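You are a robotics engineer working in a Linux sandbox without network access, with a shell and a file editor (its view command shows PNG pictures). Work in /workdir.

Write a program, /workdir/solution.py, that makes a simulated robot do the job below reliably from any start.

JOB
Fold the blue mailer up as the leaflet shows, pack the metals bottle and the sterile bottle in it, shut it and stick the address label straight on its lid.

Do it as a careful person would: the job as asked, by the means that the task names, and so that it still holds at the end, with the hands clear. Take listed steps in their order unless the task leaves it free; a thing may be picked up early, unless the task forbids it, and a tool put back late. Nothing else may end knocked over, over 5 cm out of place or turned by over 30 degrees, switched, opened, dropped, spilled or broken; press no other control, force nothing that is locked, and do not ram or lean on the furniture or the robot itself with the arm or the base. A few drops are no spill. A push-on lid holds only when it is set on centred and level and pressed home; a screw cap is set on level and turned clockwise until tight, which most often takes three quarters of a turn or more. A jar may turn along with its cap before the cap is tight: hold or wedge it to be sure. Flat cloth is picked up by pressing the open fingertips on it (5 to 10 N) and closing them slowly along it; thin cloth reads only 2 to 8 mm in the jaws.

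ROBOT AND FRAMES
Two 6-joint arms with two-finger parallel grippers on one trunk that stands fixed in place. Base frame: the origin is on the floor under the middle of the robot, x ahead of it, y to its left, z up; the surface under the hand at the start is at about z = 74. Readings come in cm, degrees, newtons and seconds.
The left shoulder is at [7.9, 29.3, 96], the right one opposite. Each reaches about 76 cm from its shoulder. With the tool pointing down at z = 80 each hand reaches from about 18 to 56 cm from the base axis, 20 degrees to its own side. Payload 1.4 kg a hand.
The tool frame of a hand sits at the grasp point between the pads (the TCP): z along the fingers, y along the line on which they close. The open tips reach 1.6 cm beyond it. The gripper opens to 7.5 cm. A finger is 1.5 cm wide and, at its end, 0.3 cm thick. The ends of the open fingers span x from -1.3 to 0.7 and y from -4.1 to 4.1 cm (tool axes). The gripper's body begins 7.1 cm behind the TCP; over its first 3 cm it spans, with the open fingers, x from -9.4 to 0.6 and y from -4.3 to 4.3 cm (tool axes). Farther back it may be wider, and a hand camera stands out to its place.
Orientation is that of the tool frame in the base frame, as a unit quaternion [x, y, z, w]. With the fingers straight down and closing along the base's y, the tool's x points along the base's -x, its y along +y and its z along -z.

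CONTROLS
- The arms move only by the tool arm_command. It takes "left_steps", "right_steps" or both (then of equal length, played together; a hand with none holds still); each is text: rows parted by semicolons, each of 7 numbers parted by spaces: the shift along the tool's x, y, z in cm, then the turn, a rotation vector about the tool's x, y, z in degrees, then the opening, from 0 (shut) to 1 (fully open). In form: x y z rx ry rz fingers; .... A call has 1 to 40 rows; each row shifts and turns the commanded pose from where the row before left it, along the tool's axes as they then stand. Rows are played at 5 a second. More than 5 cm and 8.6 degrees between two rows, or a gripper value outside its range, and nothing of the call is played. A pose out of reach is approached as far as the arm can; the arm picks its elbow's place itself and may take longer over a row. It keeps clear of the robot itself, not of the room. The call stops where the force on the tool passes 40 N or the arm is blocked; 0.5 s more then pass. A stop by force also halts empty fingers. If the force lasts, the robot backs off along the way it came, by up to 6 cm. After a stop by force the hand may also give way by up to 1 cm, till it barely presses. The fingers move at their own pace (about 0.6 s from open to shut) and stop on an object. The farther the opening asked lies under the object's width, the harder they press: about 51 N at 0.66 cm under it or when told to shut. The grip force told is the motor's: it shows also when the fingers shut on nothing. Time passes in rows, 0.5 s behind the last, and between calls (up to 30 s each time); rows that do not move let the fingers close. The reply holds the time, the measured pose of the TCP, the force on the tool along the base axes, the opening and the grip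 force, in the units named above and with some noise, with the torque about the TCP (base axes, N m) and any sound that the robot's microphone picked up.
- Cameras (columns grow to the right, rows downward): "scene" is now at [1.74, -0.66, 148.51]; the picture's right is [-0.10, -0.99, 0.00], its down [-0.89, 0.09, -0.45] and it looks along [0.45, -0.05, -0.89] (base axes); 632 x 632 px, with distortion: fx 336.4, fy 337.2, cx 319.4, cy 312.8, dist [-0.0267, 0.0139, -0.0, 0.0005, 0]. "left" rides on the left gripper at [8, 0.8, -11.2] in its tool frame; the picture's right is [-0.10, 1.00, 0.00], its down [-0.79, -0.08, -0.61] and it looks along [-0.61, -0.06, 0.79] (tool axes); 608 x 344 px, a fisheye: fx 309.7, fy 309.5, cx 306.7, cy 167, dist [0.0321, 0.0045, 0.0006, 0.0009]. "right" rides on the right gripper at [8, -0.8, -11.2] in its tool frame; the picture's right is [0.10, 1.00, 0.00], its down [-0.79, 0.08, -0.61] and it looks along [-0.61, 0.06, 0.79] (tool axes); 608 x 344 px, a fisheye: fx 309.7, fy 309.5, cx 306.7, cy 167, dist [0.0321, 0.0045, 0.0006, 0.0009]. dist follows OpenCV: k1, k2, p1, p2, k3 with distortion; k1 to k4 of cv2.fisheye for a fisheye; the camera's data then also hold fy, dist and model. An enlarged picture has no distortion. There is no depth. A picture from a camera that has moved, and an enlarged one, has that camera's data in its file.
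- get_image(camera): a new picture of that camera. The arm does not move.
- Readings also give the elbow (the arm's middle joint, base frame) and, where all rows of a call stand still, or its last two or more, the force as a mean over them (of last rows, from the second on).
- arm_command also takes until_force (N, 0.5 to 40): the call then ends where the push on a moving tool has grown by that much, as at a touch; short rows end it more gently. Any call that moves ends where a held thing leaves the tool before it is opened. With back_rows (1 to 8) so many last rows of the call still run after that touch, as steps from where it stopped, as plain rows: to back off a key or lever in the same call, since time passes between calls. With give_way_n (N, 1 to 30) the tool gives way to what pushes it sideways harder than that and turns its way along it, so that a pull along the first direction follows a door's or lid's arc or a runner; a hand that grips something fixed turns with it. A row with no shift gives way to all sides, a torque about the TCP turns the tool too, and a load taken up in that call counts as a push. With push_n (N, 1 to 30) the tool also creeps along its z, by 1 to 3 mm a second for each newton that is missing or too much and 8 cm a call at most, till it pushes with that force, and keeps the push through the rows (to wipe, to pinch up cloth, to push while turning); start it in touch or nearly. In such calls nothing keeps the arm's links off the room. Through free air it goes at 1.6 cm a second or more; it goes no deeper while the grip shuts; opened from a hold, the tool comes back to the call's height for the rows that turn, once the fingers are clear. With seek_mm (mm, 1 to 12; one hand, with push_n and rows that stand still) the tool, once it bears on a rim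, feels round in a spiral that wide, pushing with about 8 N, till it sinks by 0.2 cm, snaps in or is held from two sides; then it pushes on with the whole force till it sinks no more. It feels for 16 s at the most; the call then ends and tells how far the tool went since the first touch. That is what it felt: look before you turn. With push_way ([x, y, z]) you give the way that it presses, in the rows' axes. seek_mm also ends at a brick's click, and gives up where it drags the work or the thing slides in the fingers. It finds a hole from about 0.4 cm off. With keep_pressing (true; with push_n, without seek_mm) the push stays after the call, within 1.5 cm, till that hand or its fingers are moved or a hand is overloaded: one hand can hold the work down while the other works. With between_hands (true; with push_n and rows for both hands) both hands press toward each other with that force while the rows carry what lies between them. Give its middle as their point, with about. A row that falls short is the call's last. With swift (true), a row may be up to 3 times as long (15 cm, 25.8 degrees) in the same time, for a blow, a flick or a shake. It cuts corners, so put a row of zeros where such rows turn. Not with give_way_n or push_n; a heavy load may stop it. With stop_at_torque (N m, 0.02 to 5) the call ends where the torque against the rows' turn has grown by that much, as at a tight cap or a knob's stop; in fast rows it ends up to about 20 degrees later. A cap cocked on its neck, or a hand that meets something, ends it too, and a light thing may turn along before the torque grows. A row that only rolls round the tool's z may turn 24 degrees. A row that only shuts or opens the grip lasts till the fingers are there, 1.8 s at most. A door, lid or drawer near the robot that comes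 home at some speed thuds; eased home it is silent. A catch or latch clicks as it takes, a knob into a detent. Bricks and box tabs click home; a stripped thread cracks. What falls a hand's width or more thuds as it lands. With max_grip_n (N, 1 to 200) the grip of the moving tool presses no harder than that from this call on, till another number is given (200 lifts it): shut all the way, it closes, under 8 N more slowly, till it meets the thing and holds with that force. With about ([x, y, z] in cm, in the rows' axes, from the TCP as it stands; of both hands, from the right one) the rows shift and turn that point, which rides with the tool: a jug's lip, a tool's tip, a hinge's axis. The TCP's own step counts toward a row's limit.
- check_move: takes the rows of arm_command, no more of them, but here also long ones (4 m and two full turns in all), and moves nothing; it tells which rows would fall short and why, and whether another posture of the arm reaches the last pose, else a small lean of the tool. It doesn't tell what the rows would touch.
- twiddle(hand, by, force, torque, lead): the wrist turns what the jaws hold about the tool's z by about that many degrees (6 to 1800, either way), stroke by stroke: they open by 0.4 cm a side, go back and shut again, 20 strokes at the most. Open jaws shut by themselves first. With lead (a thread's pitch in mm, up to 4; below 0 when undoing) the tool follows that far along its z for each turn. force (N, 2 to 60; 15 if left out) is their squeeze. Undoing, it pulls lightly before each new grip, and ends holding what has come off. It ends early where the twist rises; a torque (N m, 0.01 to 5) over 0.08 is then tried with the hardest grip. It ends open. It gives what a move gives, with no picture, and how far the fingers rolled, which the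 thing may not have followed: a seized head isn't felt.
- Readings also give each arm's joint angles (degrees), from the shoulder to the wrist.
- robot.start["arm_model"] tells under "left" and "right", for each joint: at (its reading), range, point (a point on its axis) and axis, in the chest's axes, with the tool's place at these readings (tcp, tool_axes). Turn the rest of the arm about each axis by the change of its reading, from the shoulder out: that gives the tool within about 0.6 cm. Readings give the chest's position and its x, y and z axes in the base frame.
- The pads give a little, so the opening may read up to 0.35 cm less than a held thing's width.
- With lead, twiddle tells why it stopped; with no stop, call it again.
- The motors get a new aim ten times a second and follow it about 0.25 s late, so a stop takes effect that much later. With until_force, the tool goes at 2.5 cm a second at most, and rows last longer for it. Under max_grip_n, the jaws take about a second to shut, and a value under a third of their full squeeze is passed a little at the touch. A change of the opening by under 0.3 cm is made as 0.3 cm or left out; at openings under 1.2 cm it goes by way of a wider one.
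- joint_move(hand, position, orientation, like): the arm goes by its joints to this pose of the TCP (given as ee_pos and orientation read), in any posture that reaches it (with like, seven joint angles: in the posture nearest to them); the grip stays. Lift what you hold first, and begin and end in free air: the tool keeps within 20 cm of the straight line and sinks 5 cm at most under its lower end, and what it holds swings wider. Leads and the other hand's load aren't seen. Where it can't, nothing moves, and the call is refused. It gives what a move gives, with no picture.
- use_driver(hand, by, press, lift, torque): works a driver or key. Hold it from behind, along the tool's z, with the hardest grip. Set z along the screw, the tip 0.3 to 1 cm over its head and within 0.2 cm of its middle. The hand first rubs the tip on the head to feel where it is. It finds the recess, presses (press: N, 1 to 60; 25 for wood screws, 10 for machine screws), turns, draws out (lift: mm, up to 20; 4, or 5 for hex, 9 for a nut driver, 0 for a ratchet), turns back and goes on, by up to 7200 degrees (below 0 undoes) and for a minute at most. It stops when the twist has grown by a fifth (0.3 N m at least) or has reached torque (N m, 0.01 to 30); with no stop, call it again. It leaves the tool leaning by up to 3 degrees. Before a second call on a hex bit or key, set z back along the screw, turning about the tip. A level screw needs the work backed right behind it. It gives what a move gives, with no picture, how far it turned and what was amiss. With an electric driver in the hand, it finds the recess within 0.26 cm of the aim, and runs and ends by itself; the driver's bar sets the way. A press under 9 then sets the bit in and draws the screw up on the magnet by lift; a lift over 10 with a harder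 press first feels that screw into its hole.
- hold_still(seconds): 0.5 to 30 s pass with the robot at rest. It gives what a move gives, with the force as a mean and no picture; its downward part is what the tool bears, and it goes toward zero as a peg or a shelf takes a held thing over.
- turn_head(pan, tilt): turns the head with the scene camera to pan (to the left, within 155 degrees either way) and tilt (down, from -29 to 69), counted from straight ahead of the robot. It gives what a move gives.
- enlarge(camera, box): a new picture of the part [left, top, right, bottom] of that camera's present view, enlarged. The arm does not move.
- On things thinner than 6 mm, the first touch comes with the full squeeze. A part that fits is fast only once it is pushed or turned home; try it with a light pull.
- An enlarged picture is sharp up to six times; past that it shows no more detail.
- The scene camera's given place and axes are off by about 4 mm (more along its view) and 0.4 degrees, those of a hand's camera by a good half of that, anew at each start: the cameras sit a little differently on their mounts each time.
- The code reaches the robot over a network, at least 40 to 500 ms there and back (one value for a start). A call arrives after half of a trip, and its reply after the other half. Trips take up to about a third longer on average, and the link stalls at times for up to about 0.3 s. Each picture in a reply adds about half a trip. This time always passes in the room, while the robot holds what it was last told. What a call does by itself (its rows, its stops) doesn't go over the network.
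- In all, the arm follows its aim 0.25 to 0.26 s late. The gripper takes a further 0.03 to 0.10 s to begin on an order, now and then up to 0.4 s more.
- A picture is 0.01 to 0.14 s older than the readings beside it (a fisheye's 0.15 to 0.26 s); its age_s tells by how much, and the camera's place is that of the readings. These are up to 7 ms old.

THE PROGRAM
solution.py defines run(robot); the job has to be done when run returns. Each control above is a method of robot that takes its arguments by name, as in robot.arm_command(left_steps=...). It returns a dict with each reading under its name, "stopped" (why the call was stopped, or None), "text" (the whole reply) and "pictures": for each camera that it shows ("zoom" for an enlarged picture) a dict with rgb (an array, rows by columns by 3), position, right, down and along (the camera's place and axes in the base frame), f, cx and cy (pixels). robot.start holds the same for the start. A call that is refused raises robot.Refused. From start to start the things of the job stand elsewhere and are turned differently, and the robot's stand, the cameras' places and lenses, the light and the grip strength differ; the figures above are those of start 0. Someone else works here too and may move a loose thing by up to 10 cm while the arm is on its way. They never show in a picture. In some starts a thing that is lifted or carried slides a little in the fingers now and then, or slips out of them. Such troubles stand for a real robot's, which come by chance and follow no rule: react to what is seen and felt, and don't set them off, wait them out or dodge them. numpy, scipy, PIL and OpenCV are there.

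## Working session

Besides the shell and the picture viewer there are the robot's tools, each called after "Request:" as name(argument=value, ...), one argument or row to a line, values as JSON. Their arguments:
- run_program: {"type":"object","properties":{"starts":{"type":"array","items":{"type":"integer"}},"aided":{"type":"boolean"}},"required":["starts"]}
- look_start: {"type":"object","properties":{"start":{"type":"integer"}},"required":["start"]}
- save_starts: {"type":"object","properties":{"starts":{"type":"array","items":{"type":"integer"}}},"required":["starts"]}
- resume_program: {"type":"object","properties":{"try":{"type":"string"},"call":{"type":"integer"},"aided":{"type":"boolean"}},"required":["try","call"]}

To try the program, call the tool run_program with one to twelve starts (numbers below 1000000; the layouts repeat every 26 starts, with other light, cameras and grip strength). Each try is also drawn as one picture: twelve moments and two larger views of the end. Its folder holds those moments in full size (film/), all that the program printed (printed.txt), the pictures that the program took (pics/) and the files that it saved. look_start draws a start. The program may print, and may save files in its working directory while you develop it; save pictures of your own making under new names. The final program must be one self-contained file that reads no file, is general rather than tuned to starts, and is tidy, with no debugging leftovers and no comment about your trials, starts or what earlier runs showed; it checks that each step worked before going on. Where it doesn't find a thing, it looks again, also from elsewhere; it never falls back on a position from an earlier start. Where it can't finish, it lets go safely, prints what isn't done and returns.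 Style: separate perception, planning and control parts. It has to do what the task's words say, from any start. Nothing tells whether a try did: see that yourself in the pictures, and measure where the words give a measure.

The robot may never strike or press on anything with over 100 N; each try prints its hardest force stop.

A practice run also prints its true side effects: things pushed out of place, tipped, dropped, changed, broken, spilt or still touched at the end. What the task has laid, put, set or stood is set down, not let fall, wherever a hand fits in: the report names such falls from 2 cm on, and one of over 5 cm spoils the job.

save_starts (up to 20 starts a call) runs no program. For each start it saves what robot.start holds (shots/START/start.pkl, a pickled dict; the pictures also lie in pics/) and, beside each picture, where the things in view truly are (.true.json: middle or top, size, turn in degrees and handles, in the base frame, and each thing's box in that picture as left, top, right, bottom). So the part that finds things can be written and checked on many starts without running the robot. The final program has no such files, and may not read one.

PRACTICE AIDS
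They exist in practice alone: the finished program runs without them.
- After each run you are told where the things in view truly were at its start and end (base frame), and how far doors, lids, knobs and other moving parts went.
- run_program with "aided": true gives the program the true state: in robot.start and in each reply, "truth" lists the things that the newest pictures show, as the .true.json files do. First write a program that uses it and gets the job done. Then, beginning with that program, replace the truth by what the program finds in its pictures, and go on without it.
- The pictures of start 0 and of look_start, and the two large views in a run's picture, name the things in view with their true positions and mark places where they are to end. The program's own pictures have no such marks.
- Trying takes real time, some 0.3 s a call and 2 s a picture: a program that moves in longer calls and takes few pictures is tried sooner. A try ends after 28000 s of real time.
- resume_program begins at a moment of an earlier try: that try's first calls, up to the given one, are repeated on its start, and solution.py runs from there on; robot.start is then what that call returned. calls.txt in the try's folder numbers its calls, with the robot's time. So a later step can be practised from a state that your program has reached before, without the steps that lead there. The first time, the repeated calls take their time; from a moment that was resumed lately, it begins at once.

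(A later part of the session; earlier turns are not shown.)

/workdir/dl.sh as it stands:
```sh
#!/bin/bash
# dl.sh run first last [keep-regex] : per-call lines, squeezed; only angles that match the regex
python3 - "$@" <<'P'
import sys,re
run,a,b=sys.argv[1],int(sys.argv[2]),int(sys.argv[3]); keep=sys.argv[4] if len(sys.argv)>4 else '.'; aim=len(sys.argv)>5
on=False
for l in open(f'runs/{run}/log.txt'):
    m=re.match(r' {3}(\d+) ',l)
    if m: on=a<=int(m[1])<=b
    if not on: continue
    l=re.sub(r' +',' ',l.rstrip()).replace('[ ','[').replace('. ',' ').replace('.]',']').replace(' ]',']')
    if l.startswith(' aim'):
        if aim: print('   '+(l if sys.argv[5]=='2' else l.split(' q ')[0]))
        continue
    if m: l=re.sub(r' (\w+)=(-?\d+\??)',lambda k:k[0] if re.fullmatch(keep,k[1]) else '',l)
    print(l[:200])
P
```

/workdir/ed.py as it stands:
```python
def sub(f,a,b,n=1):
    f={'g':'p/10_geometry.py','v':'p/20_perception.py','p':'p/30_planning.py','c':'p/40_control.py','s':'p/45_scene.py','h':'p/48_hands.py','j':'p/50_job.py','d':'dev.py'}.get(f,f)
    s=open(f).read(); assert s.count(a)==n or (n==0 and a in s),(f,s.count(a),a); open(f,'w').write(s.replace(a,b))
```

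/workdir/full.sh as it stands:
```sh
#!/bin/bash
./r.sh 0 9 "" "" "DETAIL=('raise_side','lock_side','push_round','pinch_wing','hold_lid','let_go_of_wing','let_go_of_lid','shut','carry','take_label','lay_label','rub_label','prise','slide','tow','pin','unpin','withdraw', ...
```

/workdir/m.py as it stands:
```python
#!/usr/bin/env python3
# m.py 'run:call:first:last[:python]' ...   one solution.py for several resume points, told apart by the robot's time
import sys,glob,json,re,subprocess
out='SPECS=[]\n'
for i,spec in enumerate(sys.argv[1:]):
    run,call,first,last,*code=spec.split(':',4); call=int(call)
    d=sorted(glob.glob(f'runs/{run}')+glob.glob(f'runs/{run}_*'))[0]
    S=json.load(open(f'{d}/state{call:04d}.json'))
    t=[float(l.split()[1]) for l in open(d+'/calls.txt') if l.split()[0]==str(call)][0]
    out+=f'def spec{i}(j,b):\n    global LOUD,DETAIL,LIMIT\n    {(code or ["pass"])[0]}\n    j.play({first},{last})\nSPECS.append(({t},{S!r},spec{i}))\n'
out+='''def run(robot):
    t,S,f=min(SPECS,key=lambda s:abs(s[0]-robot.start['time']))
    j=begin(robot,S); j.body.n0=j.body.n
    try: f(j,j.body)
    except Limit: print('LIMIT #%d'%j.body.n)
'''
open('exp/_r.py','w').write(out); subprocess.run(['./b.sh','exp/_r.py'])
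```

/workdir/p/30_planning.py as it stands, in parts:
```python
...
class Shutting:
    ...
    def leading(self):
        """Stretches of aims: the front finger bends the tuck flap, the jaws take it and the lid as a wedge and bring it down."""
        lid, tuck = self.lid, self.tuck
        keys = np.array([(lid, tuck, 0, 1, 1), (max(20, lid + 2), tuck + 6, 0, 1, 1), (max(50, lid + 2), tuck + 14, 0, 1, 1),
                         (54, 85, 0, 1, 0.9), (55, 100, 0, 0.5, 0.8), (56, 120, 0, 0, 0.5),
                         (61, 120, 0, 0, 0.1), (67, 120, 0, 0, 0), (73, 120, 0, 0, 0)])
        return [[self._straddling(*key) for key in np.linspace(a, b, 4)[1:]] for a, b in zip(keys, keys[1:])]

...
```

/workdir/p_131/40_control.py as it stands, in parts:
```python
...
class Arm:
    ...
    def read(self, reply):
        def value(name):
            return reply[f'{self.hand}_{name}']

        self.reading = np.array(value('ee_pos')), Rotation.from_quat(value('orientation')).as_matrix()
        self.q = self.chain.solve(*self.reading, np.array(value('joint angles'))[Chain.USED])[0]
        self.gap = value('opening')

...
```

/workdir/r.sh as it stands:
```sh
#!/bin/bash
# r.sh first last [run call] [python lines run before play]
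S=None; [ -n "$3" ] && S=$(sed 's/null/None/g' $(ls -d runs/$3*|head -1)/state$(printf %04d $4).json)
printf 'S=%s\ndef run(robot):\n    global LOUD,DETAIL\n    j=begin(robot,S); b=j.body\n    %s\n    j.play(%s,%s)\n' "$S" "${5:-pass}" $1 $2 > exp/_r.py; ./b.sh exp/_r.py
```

Request:
resume_program(
  try="132_start209",
  call=739,
  aided=true,
)

```text
start 209: the program ran to its end; ended at 1952 s after 45 calls; force stops 0; side effects: none; picture: runs/139_start209/film.png
truly, at the start (base frame, cm): blue mailer middle [45.6, -7.4, 74.1], turned -111.0 degrees; metals bottle middle [53.3, 21.8, 75.7], turned -35.0 degrees; blue mailer inside top [46.0, -7.6, 74.2], turned -111.0 degrees; sterile bottle middle [62.7, 16.3, 75.7], turned -4.0 degrees; address label middle [58.2, -35.3, 81.5], turned -103.0 degrees; blue mailer right front ear middle [34.2, -15.5, 74.1], turned to -0.0 degrees (shut 90.0, open 0.0); blue mailer right wall top middle [40.2, -21.2, 74.1], turned to 0.0 degrees (shut 90.0, open 0.0); blue mailer right inner wall middle [39.2, -23.7, 74.1], turned to 0.0 degrees (shut 90.0, open 0.0); blue mailer right outer wall middle [41.2, -18.7, 74.1], turned to 0.0 degrees (shut 90.0, open 0.0); blue mailer right back ear middle [48.5, -21.0, 74.1], turned to 0.0 degrees (shut 90.0, open 0.0); blue mailer front wall middle [38.4, -4.6, 74.1], turned to 0.0 degrees (shut 90.0, open 0.0); blue mailer back wall middle [52.9, -10.3, 74.1], turned to -0.0 degrees (shut 90.0, open 0.0); blue mailer right lid wing middle [56.3, -23.0, 74.1], turned to 0.0 degrees (shut 90.0, open 0.0); blue mailer lid middle [60.0, -13.1, 74.1], turned to -0.0 degrees (shut 90.0, open 0.0); blue mailer left front ear middle [42.7, 6.2, 74.1], turned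 to -0.0 degrees (shut 90.0, open 0.0); blue mailer left outer wall middle [50.0, 3.8, 74.1], turned to -0.0 degrees (shut 90.0, open 0.0)
truly, at the end (base frame, cm): blue mailer middle [46.8, 4.0, 74.1], turned -92.0 degrees; metals bottle middle [48.1, 6.6, 75.9], turned -91.0 degrees; blue mailer inside top [47.2, 4.0, 74.2], turned -92.0 degrees; sterile bottle middle [47.6, 1.0, 75.9], turned 89.0 degrees; address label middle [58.2, -35.3, 81.5], turned -103.0 degrees; blue mailer right lid wing middle [46.2, -4.4, 80.7], turned to 100.9 degrees (shut 90.0, open 0.0); blue mailer right wall top middle [46.5, -5.4, 79.1], turned to 86.4 degrees (shut 90.0, open 0.0); blue mailer right outer wall middle [46.5, -5.6, 76.6], turned to 89.5 degrees (shut 90.0, open 0.0); blue mailer right inner wall middle [46.5, -5.1, 76.7], turned to 92.8 degrees (shut 90.0, open 0.0); blue mailer tuck flap middle [41.3, 4.1, 84.5], turned to 46.7 degrees (shut 90.0, open 0.0); blue mailer lid middle [47.7, 3.9, 82.0], turned to 54.1 degrees (shut 90.0, open 0.0); blue mailer left lid wing middle [46.8, 12.3, 80.7], turned to 103.2 degrees (shut 90.0, open 0.0); blue mailer left wall top middle [47.1, 13.3, 79.1], turned to 95.0 degrees (shut 90.0, open 0.0); blue mailer left outer wall middle [47.1, 13.6, 76.6], turned to 89.5 degrees (shut 90.0, open 0.0); blue mailer left inner wall middle [47.0, 13.1, 76.6], turned to 84.1 degrees (shut 90.0, open 0.0); label feeder middle [62.4, -36.3, 77.7], turned -103.0 degrees
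truly, parts that move: blue mailer right front ear turns from 90 (shut) to 0 (open) degrees: -0 at the start, -0 to -0 on the way, -0 at the end; blue mailer right wall top turns from 90 (shut) to 0 (open) degrees: 0 at the start, 0 to 86.6 on the way, 86.4 at the end; blue mailer right inner wall turns from 90 (shut) to 0 (open) degrees: 0 at the start, 0 to 92.8 on the way, 92.8 at the end; blue mailer right outer wall turns from 90 (shut) to 0 (open) degrees: 0 at the start, 0 to 89.5 on the way, 89.5 at the end; blue mailer right back ear turns from 90 (shut) to 0 (open) degrees: 0 at the start, 0 to 0 on the way, 0 at the end; blue mailer front wall turns from 90 (shut) to 0 (open) degrees: 0 at the start, 0 to 91.6 on the way, 90.8 at the end; blue mailer back wall turns from 90 (shut) to 0 (open) degrees: -0 at the start, -0 to 91.5 on the way, 91.4 at the end; blue mailer right lid wing turns from 90 (shut) to 0 (open) degrees: 0 at the start, 0 to 100.9 on the way, 100.9 at the end
THROUGH #784
```

```bash
cd /workdir; r=$(ls runs | tail -1); ./dl.sh $r 745 790 'tuck|lid' | sed 's/  */ /g; s/ R\[[^|]*|/ |/' | cut -c1-120
```

```text
 746 | [-0.2 -0.1] -1 lid=35 tuck=45
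 747 | [-0.2 -0.1] -1 lid=35 tuck=45?
 748 | [-0.2 -0.1] -1 lid=35 tuck=45?
 749 | [-0.2 -0.1] -1 lid=35 tuck=45?
 750 L[4.2 -0.9 20.6]2.5/0 <31 F[-3 -2 -2] | [-0.2 -0.1] -1 lid=35 tuck=45
 751 L[4.4 -0.8 17.1]2.5/0 <31 F[1 0 1] | [-0.2 -0.1] -1 lid=35 tuck=45
 752 L[4.1 -1.3 14.5]3.1/0 <30 F[-0 -0 1] | [-0.2 -0] -1 lid=37 tuck=45
 753 L[4.2 -2.7 12]4.1/0 <30 F[-1 -0 2] | [-0.2 0.2] 0 lid=52 tuck=47
 754 L[4.1 -2.4 9.3]5.2/2 <30 F[2 -4 4] | [-0.2 0.4] -1 lid=63 tuck=79
 755 L[4 -2.4 9.3]5.2/2 <30 F[-0 -4 3] | [-0.2 0.4] -1 lid=64 tuck=79
 756 L[4 -2.4 9.3]5.2/2 <30 F[1 -5 4] | [-0.2 0.4] -1 lid=64 tuck=79
 757 L[4 -2.3 8.8]4.6/2 <30 F[-1 -3 4] | [-0.2 0.3] -1 lid=66 tuck=92
 758 L[4 -2.2 8.8]4.6/2 <30 F[-2 -5 4] | [-0.2 0.3] -1 lid=66 tuck=95
 759 L[4 -2.1 8.8]4.6/2 <30 F[-3 -5 4] | [-0.2 0.3] -1 lid=65 tuck=97
 760 L[4 -2.5 8.4]3.7/4 <30 F[-2 -6 5] | [-0.2 0.3] -1 lid=67 tuck=97
 761 L[4 -2.5 8.2]3.7/3 <29 F[-1 -6 6] | [-0.2 0.3] -1 lid=68 tuck=97
 762 L[4 -2.6 8.2]3.7/3 <29 F[-2 -8 6] | [-0.2 0.3] -1 lid=68 tuck=96
 763 L[4.1 -2.9 7]3.7/3 <31 F[2 -1 2] | [-0.2 0.3] -1 lid=77 tuck=90
 764 L[4.1 -2.9 7.1]3.7/2 <31 F[3 -1 1] | [-0.2 0.3] -1 lid=77 tuck=90
 765 L[4 -2.9 7.1]3.7/3 <31 F[3 -1 1] | [-0.2 0.3] -1 lid=77 tuck=90
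 766 L[4 -3 7]3.7/3 <31 F[2 -5 3] | [-0.2 0.3] -1 lid=79 tuck=88
 767 L[4 -3 6.9]3.7/3 <31 F[2 -4 5] | [-0.2 0.3] -1 lid=79 tuck=88
 768 L[4 -3 6.9]3.7/3 <31 F[1 -5 4] | [-0.2 0.3] -1 lid=79 tuck=88
 769 L[4.1 -3.3 5.9]3.7/3 <33 F[-2 -10 12] | [-0.2 0.4] -1 lid=82 tuck=85
 770 L[4.1 -3.4 5.9]3.7/3 <33 F[-4 -12 13] | [-0.2 0.4] -1 lid=82 tuck=85
 771 L[4.2 -3.4 5.6]3.7/3 <33 F[-5 -11 14] | [-0.2 0.4] -1 lid=82 tuck=85
 772 L[4 -3.7 6.2]3.6/0 <30 F[-3 -4 2] | [-0.4 0.4] -1 lid=84 tuck=58
 773 L[3.8 -4 6]5.5/1 <29 F[-2 -3 2] | [-0.6 0.3] -2 lid=87 tuck=55
 774 L[4 -4.7 6]7.5/0 <30 F[0 2 5] | [-0.6 0.5] -1 lid=87 tuck=49
 775 L[4 -4.6 6]7.5/0 <29 F[-2 -4 9] | [-0.6 0.5] -1 lid=87 tuck=48
 776 L[4.2 -4.6 6.1]7.5/0 <30 F[-2 -1 14] | [-0.6 0.5] -1 lid=87 tuck=46
 777 L[3.8 -4.4 8.9]7.5/0 <29 F[-1 -0 -4] | [-0.6 0.4] -2 lid=61 tuck=47
 778 L[3.9 -4.7 20.1]7.5/0 <29 F[-1 -0 -3] | [-0.6 0.4] -2 lid=54 tuck=47
 779 L[4 -4.8 20.2]7.5/0 <29 F[-1 0 -3] | [-0.6 0.4] -2 lid=54 tuck=47
 shut#743-779 left
 side#784 lid=54(51) tuck=47(45)
```

```bash
cd /workdir && python3 - <<'E'
exec(open('ed.py').read())
sub('p','''(max(50, lid + 2), tuck + 14, 0, 1, 1),
                         (54, 85, 0, 1, 0.9), (55, 100, 0, 0.5, 0.8), (56, 120, 0, 0, 0.5),
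                         (61, 120, 0, 0, 0.1), (67, 120, 0, 0, 0), (73, 120, 0, 0, 0)])''','''(max(54, lid + 2), tuck + 12, 0, 1, 1),
                         (56, 82, 0, 1, 0.9), (48, 100, 0, 0.5, 0.8), (49, 120, 0, 0, 0.5),
                         (57, 120, 0, 0, 0.1), (65, 120, 0, 0, 0), (73, 120, 0, 0, 0)])''')
sub('p','''        """Stretches of aims: the front finger bends the tuck flap, the jaws take it and the lid as a wedge and bring it down."""
''','''        """Stretches of aims: the front finger bends the tuck flap, the jaws take it and the lid as a wedge and bring it down.

        The bend is begun with the lid low, where its spring holds against the finger; it rises for the flap to pass the wall.
        """
''')
E
./m.py "132_start209:579:6:6:DETAIL=('push_round',); j.on=('tuck','lid'); LIMIT=22" "132_start209:739:5:4:DETAIL=('shut',); j.on=('tuck','lid'); j.bench.bottles.clear(); j.hands.shut('left'); j.hands.rest(); j.hands.look_from_side()"
```

```text
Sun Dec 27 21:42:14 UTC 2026
```

Request:
resume_program(
  try="132_start209",
  call=739,
  aided=true,
)

```text
start 209: the program ran to its end; ended at 1946 s after 40 calls; force stops 0; side effects: none; picture: runs/140_start209/film.png
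truly, at the start (base frame, cm): blue mailer middle [45.6, -7.4, 74.1], turned -111.0 degrees; metals bottle middle [53.3, 21.8, 75.7], turned -35.0 degrees; blue mailer inside top [46.0, -7.6, 74.2], turned -111.0 degrees; sterile bottle middle [62.7, 16.3, 75.7], turned -4.0 degrees; address label middle [58.2, -35.3, 81.5], turned -103.0 degrees; blue mailer right front ear middle [34.2, -15.5, 74.1], turned to -0.0 degrees (shut 90.0, open 0.0); blue mailer right wall top middle [40.2, -21.2, 74.1], turned to 0.0 degrees (shut 90.0, open 0.0); blue mailer right inner wall middle [39.2, -23.7, 74.1], turned to 0.0 degrees (shut 90.0, open 0.0); blue mailer right outer wall middle [41.2, -18.7, 74.1], turned to 0.0 degrees (shut 90.0, open 0.0); blue mailer right back ear middle [48.5, -21.0, 74.1], turned to 0.0 degrees (shut 90.0, open 0.0); blue mailer front wall middle [38.4, -4.6, 74.1], turned to 0.0 degrees (shut 90.0, open 0.0); blue mailer back wall middle [52.9, -10.3, 74.1], turned to -0.0 degrees (shut 90.0, open 0.0); blue mailer right lid wing middle [56.3, -23.0, 74.1], turned to 0.0 degrees (shut 90.0, open 0.0); blue mailer lid middle [60.0, -13.1, 74.1], turned to -0.0 degrees (shut 90.0, open 0.0); blue mailer left front ear middle [42.7, 6.2, 74.1], turned to -0.0 degrees (shut 90.0, open 0.0); blue mailer left outer wall middle [50.0, 3.8, 74.1], turned to -0.0 degrees (shut 90.0, open 0.0)
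truly, at the end (base frame, cm): blue mailer middle [45.9, 4.3, 74.1], turned -92.0 degrees; metals bottle middle [47.2, 6.9, 75.9], turned -91.0 degrees; blue mailer inside top [46.3, 4.2, 74.2], turned -92.0 degrees; sterile bottle middle [46.5, 1.3, 75.9], turned 88.0 degrees; address label middle [58.2, -35.3, 81.5], turned -103.0 degrees; blue mailer right wall top middle [45.6, -5.1, 79.1], turned to 86.5 degrees (shut 90.0, open 0.0); blue mailer right outer wall middle [45.6, -5.3, 76.6], turned to 89.5 degrees (shut 90.0, open 0.0); blue mailer right inner wall middle [45.6, -4.8, 76.7], turned to 92.6 degrees (shut 90.0, open 0.0); blue mailer right lid wing middle [45.5, -4.1, 77.1], turned to 100.9 degrees (shut 90.0, open 0.0); blue mailer left wall top middle [46.2, 13.6, 79.1], turned to 95.1 degrees (shut 90.0, open 0.0); blue mailer left outer wall middle [46.2, 13.9, 76.6], turned to 89.5 degrees (shut 90.0, open 0.0); blue mailer left inner wall middle [46.1, 13.3, 76.6], turned to 84.1 degrees (shut 90.0, open 0.0); blue mailer left lid wing middle [46.0, 12.6, 77.1], turned to 103.2 degrees (shut 90.0, open 0.0); blue mailer lid middle [45.9, 4.3, 78.9], turned to 91.3 degrees (shut 90.0, open 0.0); label feeder middle [62.4, -36.3, 77.7], turned -103.0 degrees; blue mailer back wall middle [51.1, 4.1, 76.6], turned to 91.0 degrees (shut 90.0, open 0.0)
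truly, parts that move: blue mailer right front ear turns from 90 (shut) to 0 (open) degrees: -0 at the start, -0 to -0 on the way, -0 at the end; blue mailer right wall top turns from 90 (shut) to 0 (open) degrees: 0 at the start, 0 to 86.6 on the way, 86.5 at the end; blue mailer right inner wall turns from 90 (shut) to 0 (open) degrees: 0 at the start, 0 to 92.6 on the way, 92.6 at the end; blue mailer right outer wall turns from 90 (shut) to 0 (open) degrees: 0 at the start, 0 to 89.5 on the way, 89.5 at the end; blue mailer right back ear turns from 90 (shut) to 0 (open) degrees: 0 at the start, 0 to 0 on the way, 0 at the end; blue mailer front wall turns from 90 (shut) to 0 (open) degrees: 0 at the start, 0 to 90 on the way, 89.3 at the end; blue mailer back wall turns from 90 (shut) to 0 (open) degrees: -0 at the start, -0 to 91.1 on the way, 91 at the end; blue mailer right lid wing turns from 90 (shut) to 0 (open) degrees: 0 at the start, 0 to 100.9 on the way, 100.9 at the end
THROUGH #779
```

```bash
cd /workdir; r=$(ls runs | tail -1); ./dl.sh $r 752 790 'tuck|lid' | sed 's/  */ /g; s/ R\[[^|]*|/ |/; s/| \[.*\] -\?[0-9]*//' | cut -c1-120
```

```text
 752 L[4 -1.6 14.4]3.1/0 <30 F[0 1 2]  lid=37 tuck=45
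 753 L[4.1 -3.6 11.1]4.2/0 <30 F[3 4 0]  lid=58 tuck=47
 754 L[4.1 -2.8 9.5]5.4/2 <30 F[1 -3 4]  lid=61 tuck=81
 755 L[4.1 -2.1 9.9]4.4/1 <30 F[-3 -8 2]  lid=55 tuck=103
 756 L[4.1 -2 10]4.5/1 <30 F[-4 -8 2]  lid=55 tuck=104
 757 L[4.2 -2.2 9.3]3.6/3 <30 F[-2 -8 3]  lid=58 tuck=115
 758 L[4.2 -2.1 9.3]3.6/2 <30 F[-4 -8 4]  lid=58 tuck=115
 759 L[4.1 -2.1 9.3]3.6/3 <30 F[-3 -7 4]  lid=58 tuck=115
 760 L[4.1 -2.5 7.5]3.6/2 <30 F[2 -0 3]  lid=72 tuck=115
 761 L[4.1 -2.5 7.5]3.6/3 <30 F[1 -2 1]  lid=72 tuck=115
 762 L[4.1 -2.4 7.6]3.6/3 <30 F[1 -2 -0]  lid=72 tuck=115
 763 L[4.1 -2.6 7]3.5/2 <31 F[2 -0 0]  lid=77 tuck=115
 764 L[4.1 -2.6 7]3.5/3 <31 F[2 -2 -0]  lid=77 tuck=115
 765 L[4.1 -2.6 7]3.5/2 <31 F[2 -0 -2]  lid=77 tuck=115
 766 L[4.1 -2.7 6.1]3.5/2 <33 F[-0 -6 7]  lid=83 tuck=115
 767 L[4.5 -3.3 6.8]3.9/3 <31 F[-1 -4 2]  lid=77 tuck=100
 768 L[3.7 -4.6 5.9]5.5/0 <28 F[-2 -4 2]  lid=89 tuck=91
 769 L[3.8 -4.9 5.7]7.5/0 <29 F[1 3 4]  lid=91 tuck=88
 770 L[3.8 -4.8 5.7]7.5/0 <29 F[-3 -3 7]  lid=91 tuck=88
 771 L[4 -4.7 5.8]7.5/0 <29 F[-3 -4 12]  lid=91 tuck=88
 772 L[3.7 -4.8 8.6]7.5/0 <28 F[-0 0 -3]  lid=91 tuck=88
 773 L[3.8 -4.9 19.8]7.5/0 <29 F[-1 -0 -3]  lid=91 tuck=88
 774 L[3.9 -4.8 20.1]7.5/0 <29 F[-0 -1 -1]  lid=91 tuck=88
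 shut#743-774 left
 side#779 lid=91(90) tuck=88?(78)
```

```bash
cd /workdir && rm -rf p_141 && cp -r p p_141 && ./full.sh
```

```text
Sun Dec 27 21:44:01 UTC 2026
```

Request:
run_program(
  starts=[220,221,222,223,224,225,226,227,228,229,230,231],
  aided=true,
)

```text
start 220: the program ran to its end; ended at 298 s after 152 calls; force stops 0; side effects: none; picture: runs/141_start220/film.png
truly, at the start (base frame, cm): blue mailer middle [33.8, -8.6, 74.1], turned -50.0 degrees; metals bottle middle [47.0, 21.2, 75.7], turned -152.0 degrees; blue mailer inside top [34.1, -8.3, 74.2], turned -50.0 degrees; sterile bottle middle [37.1, 40.9, 75.7], turned 29.0 degrees; address label middle [38.4, -35.5, 81.5], turned -71.0 degrees; blue mailer front wall middle [27.8, -13.5, 74.1], turned to 0.0 degrees (shut 90.0, open 0.0); blue mailer left back ear middle [32.2, 5.3, 74.1], turned to 0.0 degrees (shut 90.0, open 0.0); blue mailer left lid wing middle [39.1, 9.6, 74.1], turned to 0.0 degrees (shut 90.0, open 0.0); blue mailer back wall middle [39.8, -3.6, 74.1], turned to -0.0 degrees (shut 90.0, open 0.0); blue mailer left inner wall middle [22.6, 4.9, 74.1], turned to 0.0 degrees (shut 90.0, open 0.0); blue mailer left wall top middle [24.3, 2.8, 74.1], turned to 0.0 degrees (shut 90.0, open 0.0); blue mailer left outer wall middle [26.1, 0.7, 74.1], turned to -0.0 degrees (shut 90.0, open 0.0); blue mailer left front ear middle [20.5, -4.5, 74.1], turned to -0.0 degrees (shut 90.0, open 0.0); blue mailer right outer wall middle [41.6, -17.9, 74.1], turned to 0.0 degrees (shut 90.0, open 0.0); blue mailer right front ear middle [35.4, -22.4, 74.1], turned to -0.0 degrees (shut 90.0, open 0.0); blue mailer right wall top middle [43.3,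 -20.0, 74.1], turned to 0.0 degrees (shut 90.0, open 0.0)
truly, at the end (base frame, cm): blue mailer middle [33.1, 1.0, 74.1], turned -95.0 degrees; metals bottle middle [47.0, 21.2, 75.7], turned -152.0 degrees; blue mailer inside top [33.5, 1.0, 74.2], turned -95.0 degrees; sterile bottle middle [37.1, 40.9, 75.7], turned 29.0 degrees; address label middle [38.4, -35.5, 81.5], turned -71.0 degrees; label feeder middle [42.5, -34.1, 77.7], turned -71.0 degrees; blue mailer right inner wall middle [31.5, -16.4, 74.1], turned to -0.0 degrees (shut 90.0, open 0.0); blue mailer left inner wall middle [34.7, 18.5, 74.1], turned to -0.0 degrees (shut 90.0, open 0.0); blue mailer right wall top middle [31.8, -13.8, 74.1], turned to 0.2 degrees (shut 90.0, open 0.0); blue mailer left wall top middle [34.5, 15.8, 74.1], turned to -0.0 degrees (shut 90.0, open 0.0); blue mailer right outer wall middle [32.0, -11.0, 74.1], turned to 0.1 degrees (shut 90.0, open 0.0); blue mailer right back ear middle [39.7, -11.3, 74.1], turned to 0.1 degrees (shut 90.0, open 0.0); blue mailer left outer wall middle [34.2, 13.1, 74.1], turned to 0.2 degrees (shut 90.0, open 0.0); blue mailer left front ear middle [26.6, 13.3, 74.1], turned to 0.5 degrees (shut 90.0, open 0.0); blue mailer right front ear middle [24.5, -9.9, 74.1], turned to 0.1 degrees (shut 90.0, open 0.0); blue mailer left back ear middle [41.8, 11.9, 74.1], turned to 0.2 degrees (shut 90.0, open 0.0)
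truly, parts that move: blue mailer front wall turns from 90 (shut) to 0 (open) degrees: 0 at the start, 0 to 0.3 on the way, 0.2 at the end; blue mailer left back ear turns from 90 (shut) to 0 (open) degrees: 0 at the start, 0 to 0.2 on the way, 0.2 at the end; blue mailer left lid wing turns from 90 (shut) to 0 (open) degrees: 0 at the start, 0 to 0.2 on the way, 0.2 at the end; blue mailer back wall turns from 90 (shut) to 0 (open) degrees: -0 at the start, -0 to -0 on the way, 0 at the end; blue mailer left inner wall turns from 90 (shut) to 0 (open) degrees: 0 at the start, 0 to 0 on the way, -0 at the end; blue mailer left wall top turns from 90 (shut) to 0 (open) degrees: 0 at the start, 0 to 0 on the way, -0 at the end; blue mailer left outer wall turns from 90 (shut) to 0 (open) degrees: -0 at the start, -0 to 0.2 on the way, 0.2 at the end; blue mailer left front ear turns from 90 (shut) to 0 (open) degrees: -0 at the start, -0 to 0.5 on the way, 0.5 at the end
GAVE UP 3 raising the front and back walls #152 the front flap does not come up

start 221: the program ran to its end; ended at 1446 s after 648 calls; force stops 0; side effects: none; picture: runs/141_start221/film.png
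truly, at the start (base frame, cm): blue mailer middle [38.0, -8.0, 74.1], turned -113.0 degrees; metals bottle middle [52.8, 17.8, 75.7], turned 162.0 degrees; blue mailer inside top [38.4, -8.1, 74.2], turned -113.0 degrees; sterile bottle middle [41.1, 19.8, 75.7], turned 123.0 degrees; address label middle [41.7, -36.9, 81.5], turned -80.0 degrees; blue mailer left front ear middle [35.7, 5.7, 74.1], turned to -0.0 degrees (shut 90.0, open 0.0); blue mailer right front ear middle [26.4, -15.6, 74.1], turned to -0.0 degrees (shut 90.0, open 0.0); blue mailer left outer wall middle [42.8, 3.1, 74.1], turned to 0.0 degrees (shut 90.0, open 0.0); blue mailer left wall top middle [43.9, 5.6, 74.1], turned to 0.0 degrees (shut 90.0, open 0.0); blue mailer right outer wall middle [33.2, -19.1, 74.1], turned to 0.0 degrees (shut 90.0, open 0.0); blue mailer left inner wall middle [45.0, 8.1, 74.1], turned to 0.0 degrees (shut 90.0, open 0.0); blue mailer front wall middle [30.9, -4.9, 74.1], turned to 0.0 degrees (shut 90.0, open 0.0); blue mailer right wall top middle [32.2, -21.6, 74.1], turned to 0.0 degrees (shut 90.0, open 0.0); blue mailer right inner wall middle [31.1, -24.1, 74.1], turned to 0.0 degrees (shut 90.0, open 0.0); blue mailer right back ear middle [40.4, -21.7, 74.1], turned to 0.0 degrees (shut 90.0, open 0.0); blue mailer back wall middle [45.2, -11.1, 74.1], turned to -0.0 degrees (shut 90.0, open 0.0)
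truly, at the end (base frame, cm): blue mailer middle [41.6, 10.7, 74.1], turned -90.0 degrees; sterile bottle middle [42.1, 12.7, 75.9], turned 93.0 degrees; address label middle [41.3, 8.5, 79.0], turned -92.0 degrees; blue mailer right wall top middle [41.5, 1.3, 79.1], turned to 84.9 degrees (shut 90.0, open 0.0); blue mailer right front ear middle [38.5, 1.3, 76.5], turned to 89.5 degrees (shut 90.0, open 0.0); blue mailer left wall top middle [41.6, 20.0, 79.1], turned to 93.3 degrees (shut 90.0, open 0.0); blue mailer right outer wall middle [41.5, 1.1, 76.6], turned to 89.5 degrees (shut 90.0, open 0.0); blue mailer left front ear middle [38.6, 20.0, 76.5], turned to 89.5 degrees (shut 90.0, open 0.0); blue mailer right inner wall middle [41.5, 1.6, 76.7], turned to 94.3 degrees (shut 90.0, open 0.0); blue mailer right lid wing middle [41.4, 2.3, 77.1], turned to 103.2 degrees (shut 90.0, open 0.0); blue mailer left outer wall middle [41.6, 20.3, 76.6], turned to 89.5 degrees (shut 90.0, open 0.0); blue mailer left inner wall middle [41.6, 19.8, 76.6], turned to 85.8 degrees (shut 90.0, open 0.0); blue mailer left lid wing middle [41.5, 19.3, 77.1], turned to 93.0 degrees (shut 90.0, open 0.0); label feeder middle [46.0, -36.1, 77.7], turned -80.0 degrees; blue mailer front wall middle [36.2, 10.7, 76.6], turned to 89.4 degrees (shut 90.0, open 0.0); blue mailer lid middle [41.6, 10.7, 78.9], turned to 91.4 degrees (shut 90.0, open 0.0)
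truly, parts that move: blue mailer left front ear turns from 90 (shut) to 0 (open) degrees: -0 at the start, -73 to 156.1 on the way, 89.5 at the end; blue mailer right front ear turns from 90 (shut) to 0 (open) degrees: -0 at the start, -73 to 155.6 on the way, 89.5 at the end; blue mailer left outer wall turns from 90 (shut) to 0 (open) degrees: 0 at the start, -5.8 to 90.5 on the way, 89.5 at the end; blue mailer left wall top turns from 90 (shut) to 0 (open) degrees: 0 at the start, -1.2 to 104.1 on the way, 93.3 at the end; blue mailer right outer wall turns from 90 (shut) to 0 (open) degrees: 0 at the start, -0.2 to 90.6 on the way, 89.5 at the end; blue mailer left inner wall turns from 90 (shut) to 0 (open) degrees: 0 at the start, 0 to 112 on the way, 85.8 at the end; blue mailer front wall turns from 90 (shut) to 0 (open) degrees: 0 at the start, 0 to 162.8 on the way, 89.4 at the end; blue mailer right wall top turns from 90 (shut) to 0 (open) degrees: 0 at the start, 0 to 87.2 on the way, 84.9 at the end
THROUGH #648

start 222: the program ran to its end; ended at 1592 s after 714 calls; force stops 0; side effects: none; picture: runs/141_start222/film.png
truly, at the start (base frame, cm): blue mailer middle [41.8, -8.9, 74.1], turned -119.0 degrees; metals bottle middle [45.3, 20.7, 75.7], turned 153.0 degrees; blue mailer inside top [42.1, -9.1, 74.2], turned -119.0 degrees; sterile bottle middle [31.6, 18.5, 75.7], turned -93.0 degrees; address label middle [38.8, -32.6, 81.5], turned -119.0 degrees; blue mailer right outer wall middle [36.0, -19.5, 74.1], turned to 0.0 degrees (shut 90.0, open 0.0); blue mailer right wall top middle [34.7, -21.9, 74.1], turned to 0.0 degrees (shut 90.0, open 0.0); blue mailer right front ear middle [29.5, -15.4, 74.1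], turned to -0.0 degrees (shut 90.0, open 0.0); blue mailer right inner wall middle [33.4, -24.3, 74.1], turned to 0.0 degrees (shut 90.0, open 0.0); blue mailer right back ear middle [42.9, -22.7, 74.1], turned to 0.0 degrees (shut 90.0, open 0.0); blue mailer front wall middle [35.0, -5.2, 74.1], turned to 0.0 degrees (shut 90.0, open 0.0); blue mailer left front ear middle [40.6, 5.0, 74.1], turned to -0.0 degrees (shut 90.0, open 0.0); blue mailer back wall middle [48.7, -12.6, 74.1], turned to -0.0 degrees (shut 90.0, open 0.0); label feeder middle [42.5, -34.6, 77.7], turned -119.0 degrees; blue mailer right lid wing middle [50.5, -25.7, 74.1], turned to 0.0 degrees (shut 90.0, open 0.0); blue mailer left outer wall middle [47.6, 1.7, 74.1], turned to 0.0 degrees (shut 90.0, open 0.0)
truly, at the end (base frame, cm): blue mailer middle [41.9, 7.3, 74.1], turned -91.0 degrees; metals bottle middle [43.2, 4.2, 75.9], turned -90.0 degrees; blue mailer inside top [42.3, 7.3, 74.2], turned -91.0 degrees; sterile bottle middle [43.3, 10.1, 75.9], turned -91.0 degrees; address label middle [42.1, 4.9, 79.0], turned -91.0 degrees; blue mailer right wall top middle [41.8, -2.1, 79.1], turned to 91.0 degrees (shut 90.0, open 0.0); label feeder middle [42.5, -34.6, 77.7], turned -119.0 degrees; blue mailer left wall top middle [42.0, 16.7, 79.1], turned to 90.1 degrees (shut 90.0, open 0.0); blue mailer left front ear middle [39.0, 16.7, 76.5], turned to 89.5 degrees (shut 90.0, open 0.0); blue mailer right front ear middle [38.8, -2.1, 76.5], turned to 89.5 degrees (shut 90.0, open 0.0); blue mailer right outer wall middle [41.8, -2.3, 76.6], turned to 89.5 degrees (shut 90.0, open 0.0); blue mailer left outer wall middle [42.0, 16.9, 76.6], turned to 89.5 degrees (shut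 90.0, open 0.0); blue mailer right inner wall middle [41.8, -1.8, 76.6], turned to 88.2 degrees (shut 90.0, open 0.0); blue mailer left inner wall middle [42.0, 16.4, 76.6], turned to 89.1 degrees (shut 90.0, open 0.0); blue mailer right lid wing middle [41.7, -1.3, 77.1], turned to 95.7 degrees (shut 90.0, open 0.0); blue mailer left lid wing middle [41.9, 15.8, 77.1], turned to 98.4 degrees (shut 90.0, open 0.0)
truly, parts that move: blue mailer right outer wall turns from 90 (shut) to 0 (open) degrees: 0 at the start, -0.8 to 90.6 on the way, 89.5 at the end; blue mailer right wall top turns from 90 (shut) to 0 (open) degrees: 0 at the start, 0 to 100.8 on the way, 91 at the end; blue mailer right front ear turns from 90 (shut) to 0 (open) degrees: -0 at the start, -48.4 to 150.4 on the way, 89.5 at the end; blue mailer right inner wall turns from 90 (shut) to 0 (open) degrees: 0 at the start, 0 to 110.4 on the way, 88.2 at the end; blue mailer right back ear turns from 90 (shut) to 0 (open) degrees: 0 at the start, -36.2 to 146.5 on the way, 89.5 at the end; blue mailer front wall turns from 90 (shut) to 0 (open) degrees: 0 at the start, 0 to 156.3 on the way, 89.4 at the end; blue mailer left front ear turns from 90 (shut) to 0 (open) degrees: -0 at the start, -48.4 to 154.5 on the way, 89.5 at the end; blue mailer back wall turns from 90 (shut) to 0 (open) degrees: -0 at the start, -0.2 to 155.9 on the way, 91.1 at the end
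THROUGH #714

start 223: the program ran to its end; ended at 1381 s after 653 calls; force stops 0; side effects: none; picture: runs/141_start223/film.png
truly, at the start (base frame, cm): blue mailer middle [38.2, 12.6, 74.1], turned -179.0 degrees; metals bottle middle [36.5, 38.9, 75.7], turned 75.0 degrees; blue mailer inside top [38.3, 12.2, 74.2], turned -179.0 degrees; sterile bottle middle [27.1, 31.6, 75.7], turned -173.0 degrees; address label middle [51.7, -21.2, 81.5], turned -101.0 degrees; blue mailer right back ear middle [26.8, 4.7, 74.1], turned to 0.0 degrees (shut 90.0, open 0.0); blue mailer right lid wing middle [28.0, -3.3, 74.1], turned to 0.0 degrees (shut 90.0, open 0.0); blue mailer right outer wall middle [26.2, 12.3, 74.1], turned to -0.0 degrees (shut 90.0, open 0.0); blue mailer back wall middle [38.4, 4.8, 74.1], turned to -0.0 degrees (shut 90.0, open 0.0); blue mailer right wall top middle [23.4, 12.3, 74.1], turned to -0.0 degrees (shut 90.0, open 0.0); blue mailer lid middle [38.6, -2.9, 74.1], turned to -0.0 degrees (shut 90.0, open 0.0); blue mailer right inner wall middle [20.7, 12.2, 74.1], turned to -0.0 degrees (shut 90.0, open 0.0); blue mailer tuck flap middle [38.8, -10.2, 74.1], turned to -0.0 degrees (shut 90.0, open 0.0); blue mailer right front ear middle [26.4, 20.0, 74.1], turned to -0.0 degrees (shut 90.0, open 0.0); blue mailer front wall middle [38.1, 20.4, 74.1], turned to 0.0 degrees (shut 90.0, open 0.0); blue mailer left lid wing middle [49.2, -2.8, 74.1], turned to 0.0 degrees (shut 90.0, open 0.0)
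truly, at the end (base frame, cm): blue mailer middle [42.2, 1.7, 74.1], turned -94.0 degrees; metals bottle middle [43.4, 4.5, 75.9], turned 87.0 degrees; address label middle [42.5, -0.5, 79.0], turned -94.0 degrees; blue mailer right wall top middle [41.5, -7.6, 79.1], turned to 92.2 degrees (shut 90.0, open 0.0); blue mailer left wall top middle [42.8, 11.1, 79.1], turned to 86.7 degrees (shut 90.0, open 0.0); blue mailer left front ear middle [39.8, 11.3, 76.5], turned to 89.5 degrees (shut 90.0, open 0.0); blue mailer right front ear middle [38.5, -7.4, 76.5], turned to 89.5 degrees (shut 90.0, open 0.0); blue mailer right outer wall middle [41.5, -7.9, 76.6], turned to 89.5 degrees (shut 90.0, open 0.0); blue mailer left outer wall middle [42.9, 11.3, 76.6], turned to 89.5 degrees (shut 90.0, open 0.0); blue mailer right inner wall middle [41.5, -7.3, 76.6], turned to 86.9 degrees (shut 90.0, open 0.0); blue mailer right lid wing middle [41.5, -6.9, 77.1], turned to 92.8 degrees (shut 90.0, open 0.0); blue mailer left inner wall middle [42.8, 10.8, 76.7], turned to 92.4 degrees (shut 90.0, open 0.0); blue mailer left lid wing middle [42.7, 10.0, 77.1], turned to 103.1 degrees (shut 90.0, open 0.0); label feeder middle [56.0, -22.0, 77.7], turned -101.0 degrees; blue mailer front wall middle [36.9, 2.1, 76.6], turned to 89.4 degrees (shut 90.0, open 0.0); blue mailer tuck flap middle [37.1, 2.1, 76.5], turned to 88.0 degrees (shut 90.0, open 0.0)
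truly, parts that move: blue mailer right back ear turns from 90 (shut) to 0 (open) degrees: 0 at the start, -40.2 to 147.5 on the way, 89.5 at the end; blue mailer right lid wing turns from 90 (shut) to 0 (open) degrees: 0 at the start, -0.5 to 172 on the way, 92.8 at the end; blue mailer right outer wall turns from 90 (shut) to 0 (open) degrees: -0 at the start, -0.1 to 90.6 on the way, 89.5 at the end; blue mailer back wall turns from 90 (shut) to 0 (open) degrees: -0 at the start, -0.1 to 157.4 on the way, 90.9 at the end; blue mailer right wall top turns from 90 (shut) to 0 (open) degrees: -0 at the start, -1.3 to 101.2 on the way, 92.2 at the end; blue mailer lid turns from 90 (shut) to 0 (open) degrees: -0 at the start, -6.5 to 91.4 on the way, 91.4 at the end; blue mailer right inner wall turns from 90 (shut) to 0 (open) degrees: -0 at the start, -0 to 113.8 on the way, 86.9 at the end; blue mailer tuck flap turns from 90 (shut) to 0 (open) degrees: -0 at the start, -0 to 115.4 on the way, 88 at the end
THROUGH #653

start 224: the program ran to its end; ended at 1455 s after 682 calls; force stops 0; side effects: none; picture: runs/141_start224/film.png
truly, at the start (base frame, cm): blue mailer middle [37.0, 10.7, 74.1], turned -104.0 degrees; metals bottle middle [41.9, 41.1, 75.7], turned 14.0 degrees; blue mailer inside top [37.4, 10.6, 74.2], turned -104.0 degrees; sterile bottle middle [57.3, 33.1, 75.7], turned 84.0 degrees; address label middle [54.8, -23.9, 81.5], turned -58.0 degrees; blue mailer right inner wall middle [32.7, -6.3, 74.1], turned to 0.0 degrees (shut 90.0, open 0.0); blue mailer right wall top middle [33.4, -3.7, 74.1], turned to 0.0 degrees (shut 90.0, open 0.0); blue mailer right front ear middle [26.7, 1.3, 74.1], turned to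 -0.0 degrees (shut 90.0, open 0.0); blue mailer right outer wall middle [34.0, -1.0, 74.1], turned to 0.0 degrees (shut 90.0, open 0.0); blue mailer left front ear middle [32.5, 23.8, 74.1], turned to -0.0 degrees (shut 90.0, open 0.0); blue mailer right back ear middle [41.6, -2.5, 74.1], turned to 0.0 degrees (shut 90.0, open 0.0); blue mailer left outer wall middle [40.0, 22.4, 74.1], turned to 0.0 degrees (shut 90.0, open 0.0); blue mailer left wall top middle [40.7, 25.1, 74.1], turned to 0.0 degrees (shut 90.0, open 0.0); blue mailer left inner wall middle [41.3, 27.7, 74.1], turned to 0.0 degrees (shut 90.0, open 0.0); blue mailer front wall middle [29.5, 12.6, 74.1], turned to 0.0 degrees (shut 90.0, open 0.0); blue mailer left back ear middle [47.3, 20.1, 74.1], turned to 0.0 degrees (shut 90.0, open 0.0)
truly, at the end (base frame, cm): blue mailer middle [41.7, 3.1, 74.1], turned -89.0 degrees; sterile bottle middle [42.5, 5.5, 75.9], turned 90.0 degrees; address label middle [42.1, 0.8, 79.0], turned -89.0 degrees; blue mailer left wall top middle [41.6, 12.4, 79.1], turned to 86.1 degrees (shut 90.0, open 0.0); blue mailer right wall top middle [41.8, -6.3, 79.1], turned to 91.0 degrees (shut 90.0, open 0.0); blue mailer right front ear middle [38.7, -6.3, 76.5], turned to 89.5 degrees (shut 90.0, open 0.0); blue mailer left front ear middle [38.5, 12.4, 76.5], turned to 89.5 degrees (shut 90.0, open 0.0); blue mailer left outer wall middle [41.6, 12.7, 76.6], turned to 89.5 degrees (shut 90.0, open 0.0); blue mailer right outer wall middle [41.8, -6.5, 76.6], turned to 89.5 degrees (shut 90.0, open 0.0); blue mailer left inner wall middle [41.6, 12.2, 76.7], turned to 93.1 degrees (shut 90.0, open 0.0); blue mailer right inner wall middle [41.8, -6.0, 76.6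], turned to 88.2 degrees (shut 90.0, open 0.0); blue mailer right lid wing middle [41.7, -5.6, 77.1], turned to 93.6 degrees (shut 90.0, open 0.0); blue mailer left lid wing middle [41.5, 11.4, 77.1], turned to 103.1 degrees (shut 90.0, open 0.0); label feeder middle [58.4, -21.6, 77.7], turned -58.0 degrees; blue mailer lid middle [41.7, 3.1, 78.9], turned to 91.1 degrees (shut 90.0, open 0.0); blue mailer front wall middle [36.4, 3.0, 76.6], turned to 89.3 degrees (shut 90.0, open 0.0)
truly, parts that move: blue mailer right inner wall turns from 90 (shut) to 0 (open) degrees: 0 at the start, 0 to 108.8 on the way, 88.2 at the end; blue mailer right wall top turns from 90 (shut) to 0 (open) degrees: 0 at the start, -1.2 to 103.2 on the way, 91 at the end; blue mailer right front ear turns from 90 (shut) to 0 (open) degrees: -0 at the start, -73.1 to 153.1 on the way, 89.5 at the end; blue mailer right outer wall turns from 90 (shut) to 0 (open) degrees: 0 at the start, -0.1 to 90.8 on the way, 89.5 at the end; blue mailer left front ear turns from 90 (shut) to 0 (open) degrees: -0 at the start, -73.1 to 153.6 on the way, 89.5 at the end; blue mailer right back ear turns from 90 (shut) to 0 (open) degrees: 0 at the start, -36.1 to 150.3 on the way, 89.5 at the end; blue mailer left outer wall turns from 90 (shut) to 0 (open) degrees: 0 at the start, -5.2 to 91.3 on the way, 89.5 at the end; blue mailer left wall top turns from 90 (shut) to 0 (open) degrees: 0 at the start, -0.2 to 88.4 on the way, 86.1 at the end
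THROUGH #682

start 225: the program ran to its end; ended at 1561 s after 722 calls; force stops 1, the hardest at 40 N; side effects: none; picture: runs/141_start225/film.png
truly, at the start (base frame, cm): blue mailer middle [35.8, -3.4, 74.1], turned -99.0 degrees; metals bottle middle [50.4, 17.6, 75.7], turned -4.0 degrees; blue mailer inside top [36.2, -3.5, 74.2], turned -99.0 degrees; sterile bottle middle [26.7, 30.0, 75.7], turned -86.0 degrees; address label middle [35.3, -45.5, 81.5], turned -128.0 degrees; blue mailer left front ear middle [30.1, 9.3, 74.1], turned to -0.0 degrees (shut 90.0, open 0.0); blue mailer right wall top middle [33.5, -18.0, 74.1], turned to 0.0 degrees (shut 90.0, open 0.0); blue mailer right outer wall middle [33.9, -15.3, 74.1], turned to 0.0 degrees (shut 90.0, open 0.0); blue mailer right inner wall middle [33.0, -20.7, 74.1], turned to 0.0 degrees (shut 90.0, open 0.0); blue mailer left outer wall middle [37.7, 8.5, 74.1], turned to 0.0 degrees (shut 90.0, open 0.0); blue mailer left wall top middle [38.2, 11.2, 74.1], turned to 0.0 degrees (shut 90.0, open 0.0); blue mailer right back ear middle [41.5, -16.1, 74.1], turned to 0.0 degrees (shut 90.0, open 0.0); blue mailer left inner wall middle [38.6, 13.9, 74.1], turned to 0.0 degrees (shut 90.0, open 0.0); blue mailer right front ear middle [26.4, -13.7, 74.1], turned to -0.0 degrees (shut 90.0, open 0.0); blue mailer front wall middle [28.1, -2.2, 74.1], turned to 0.0 degrees (shut 90.0, open 0.0); blue mailer left back ear middle [45.2, 6.9, 74.1], turned to 0.0 degrees (shut 90.0, open 0.0)
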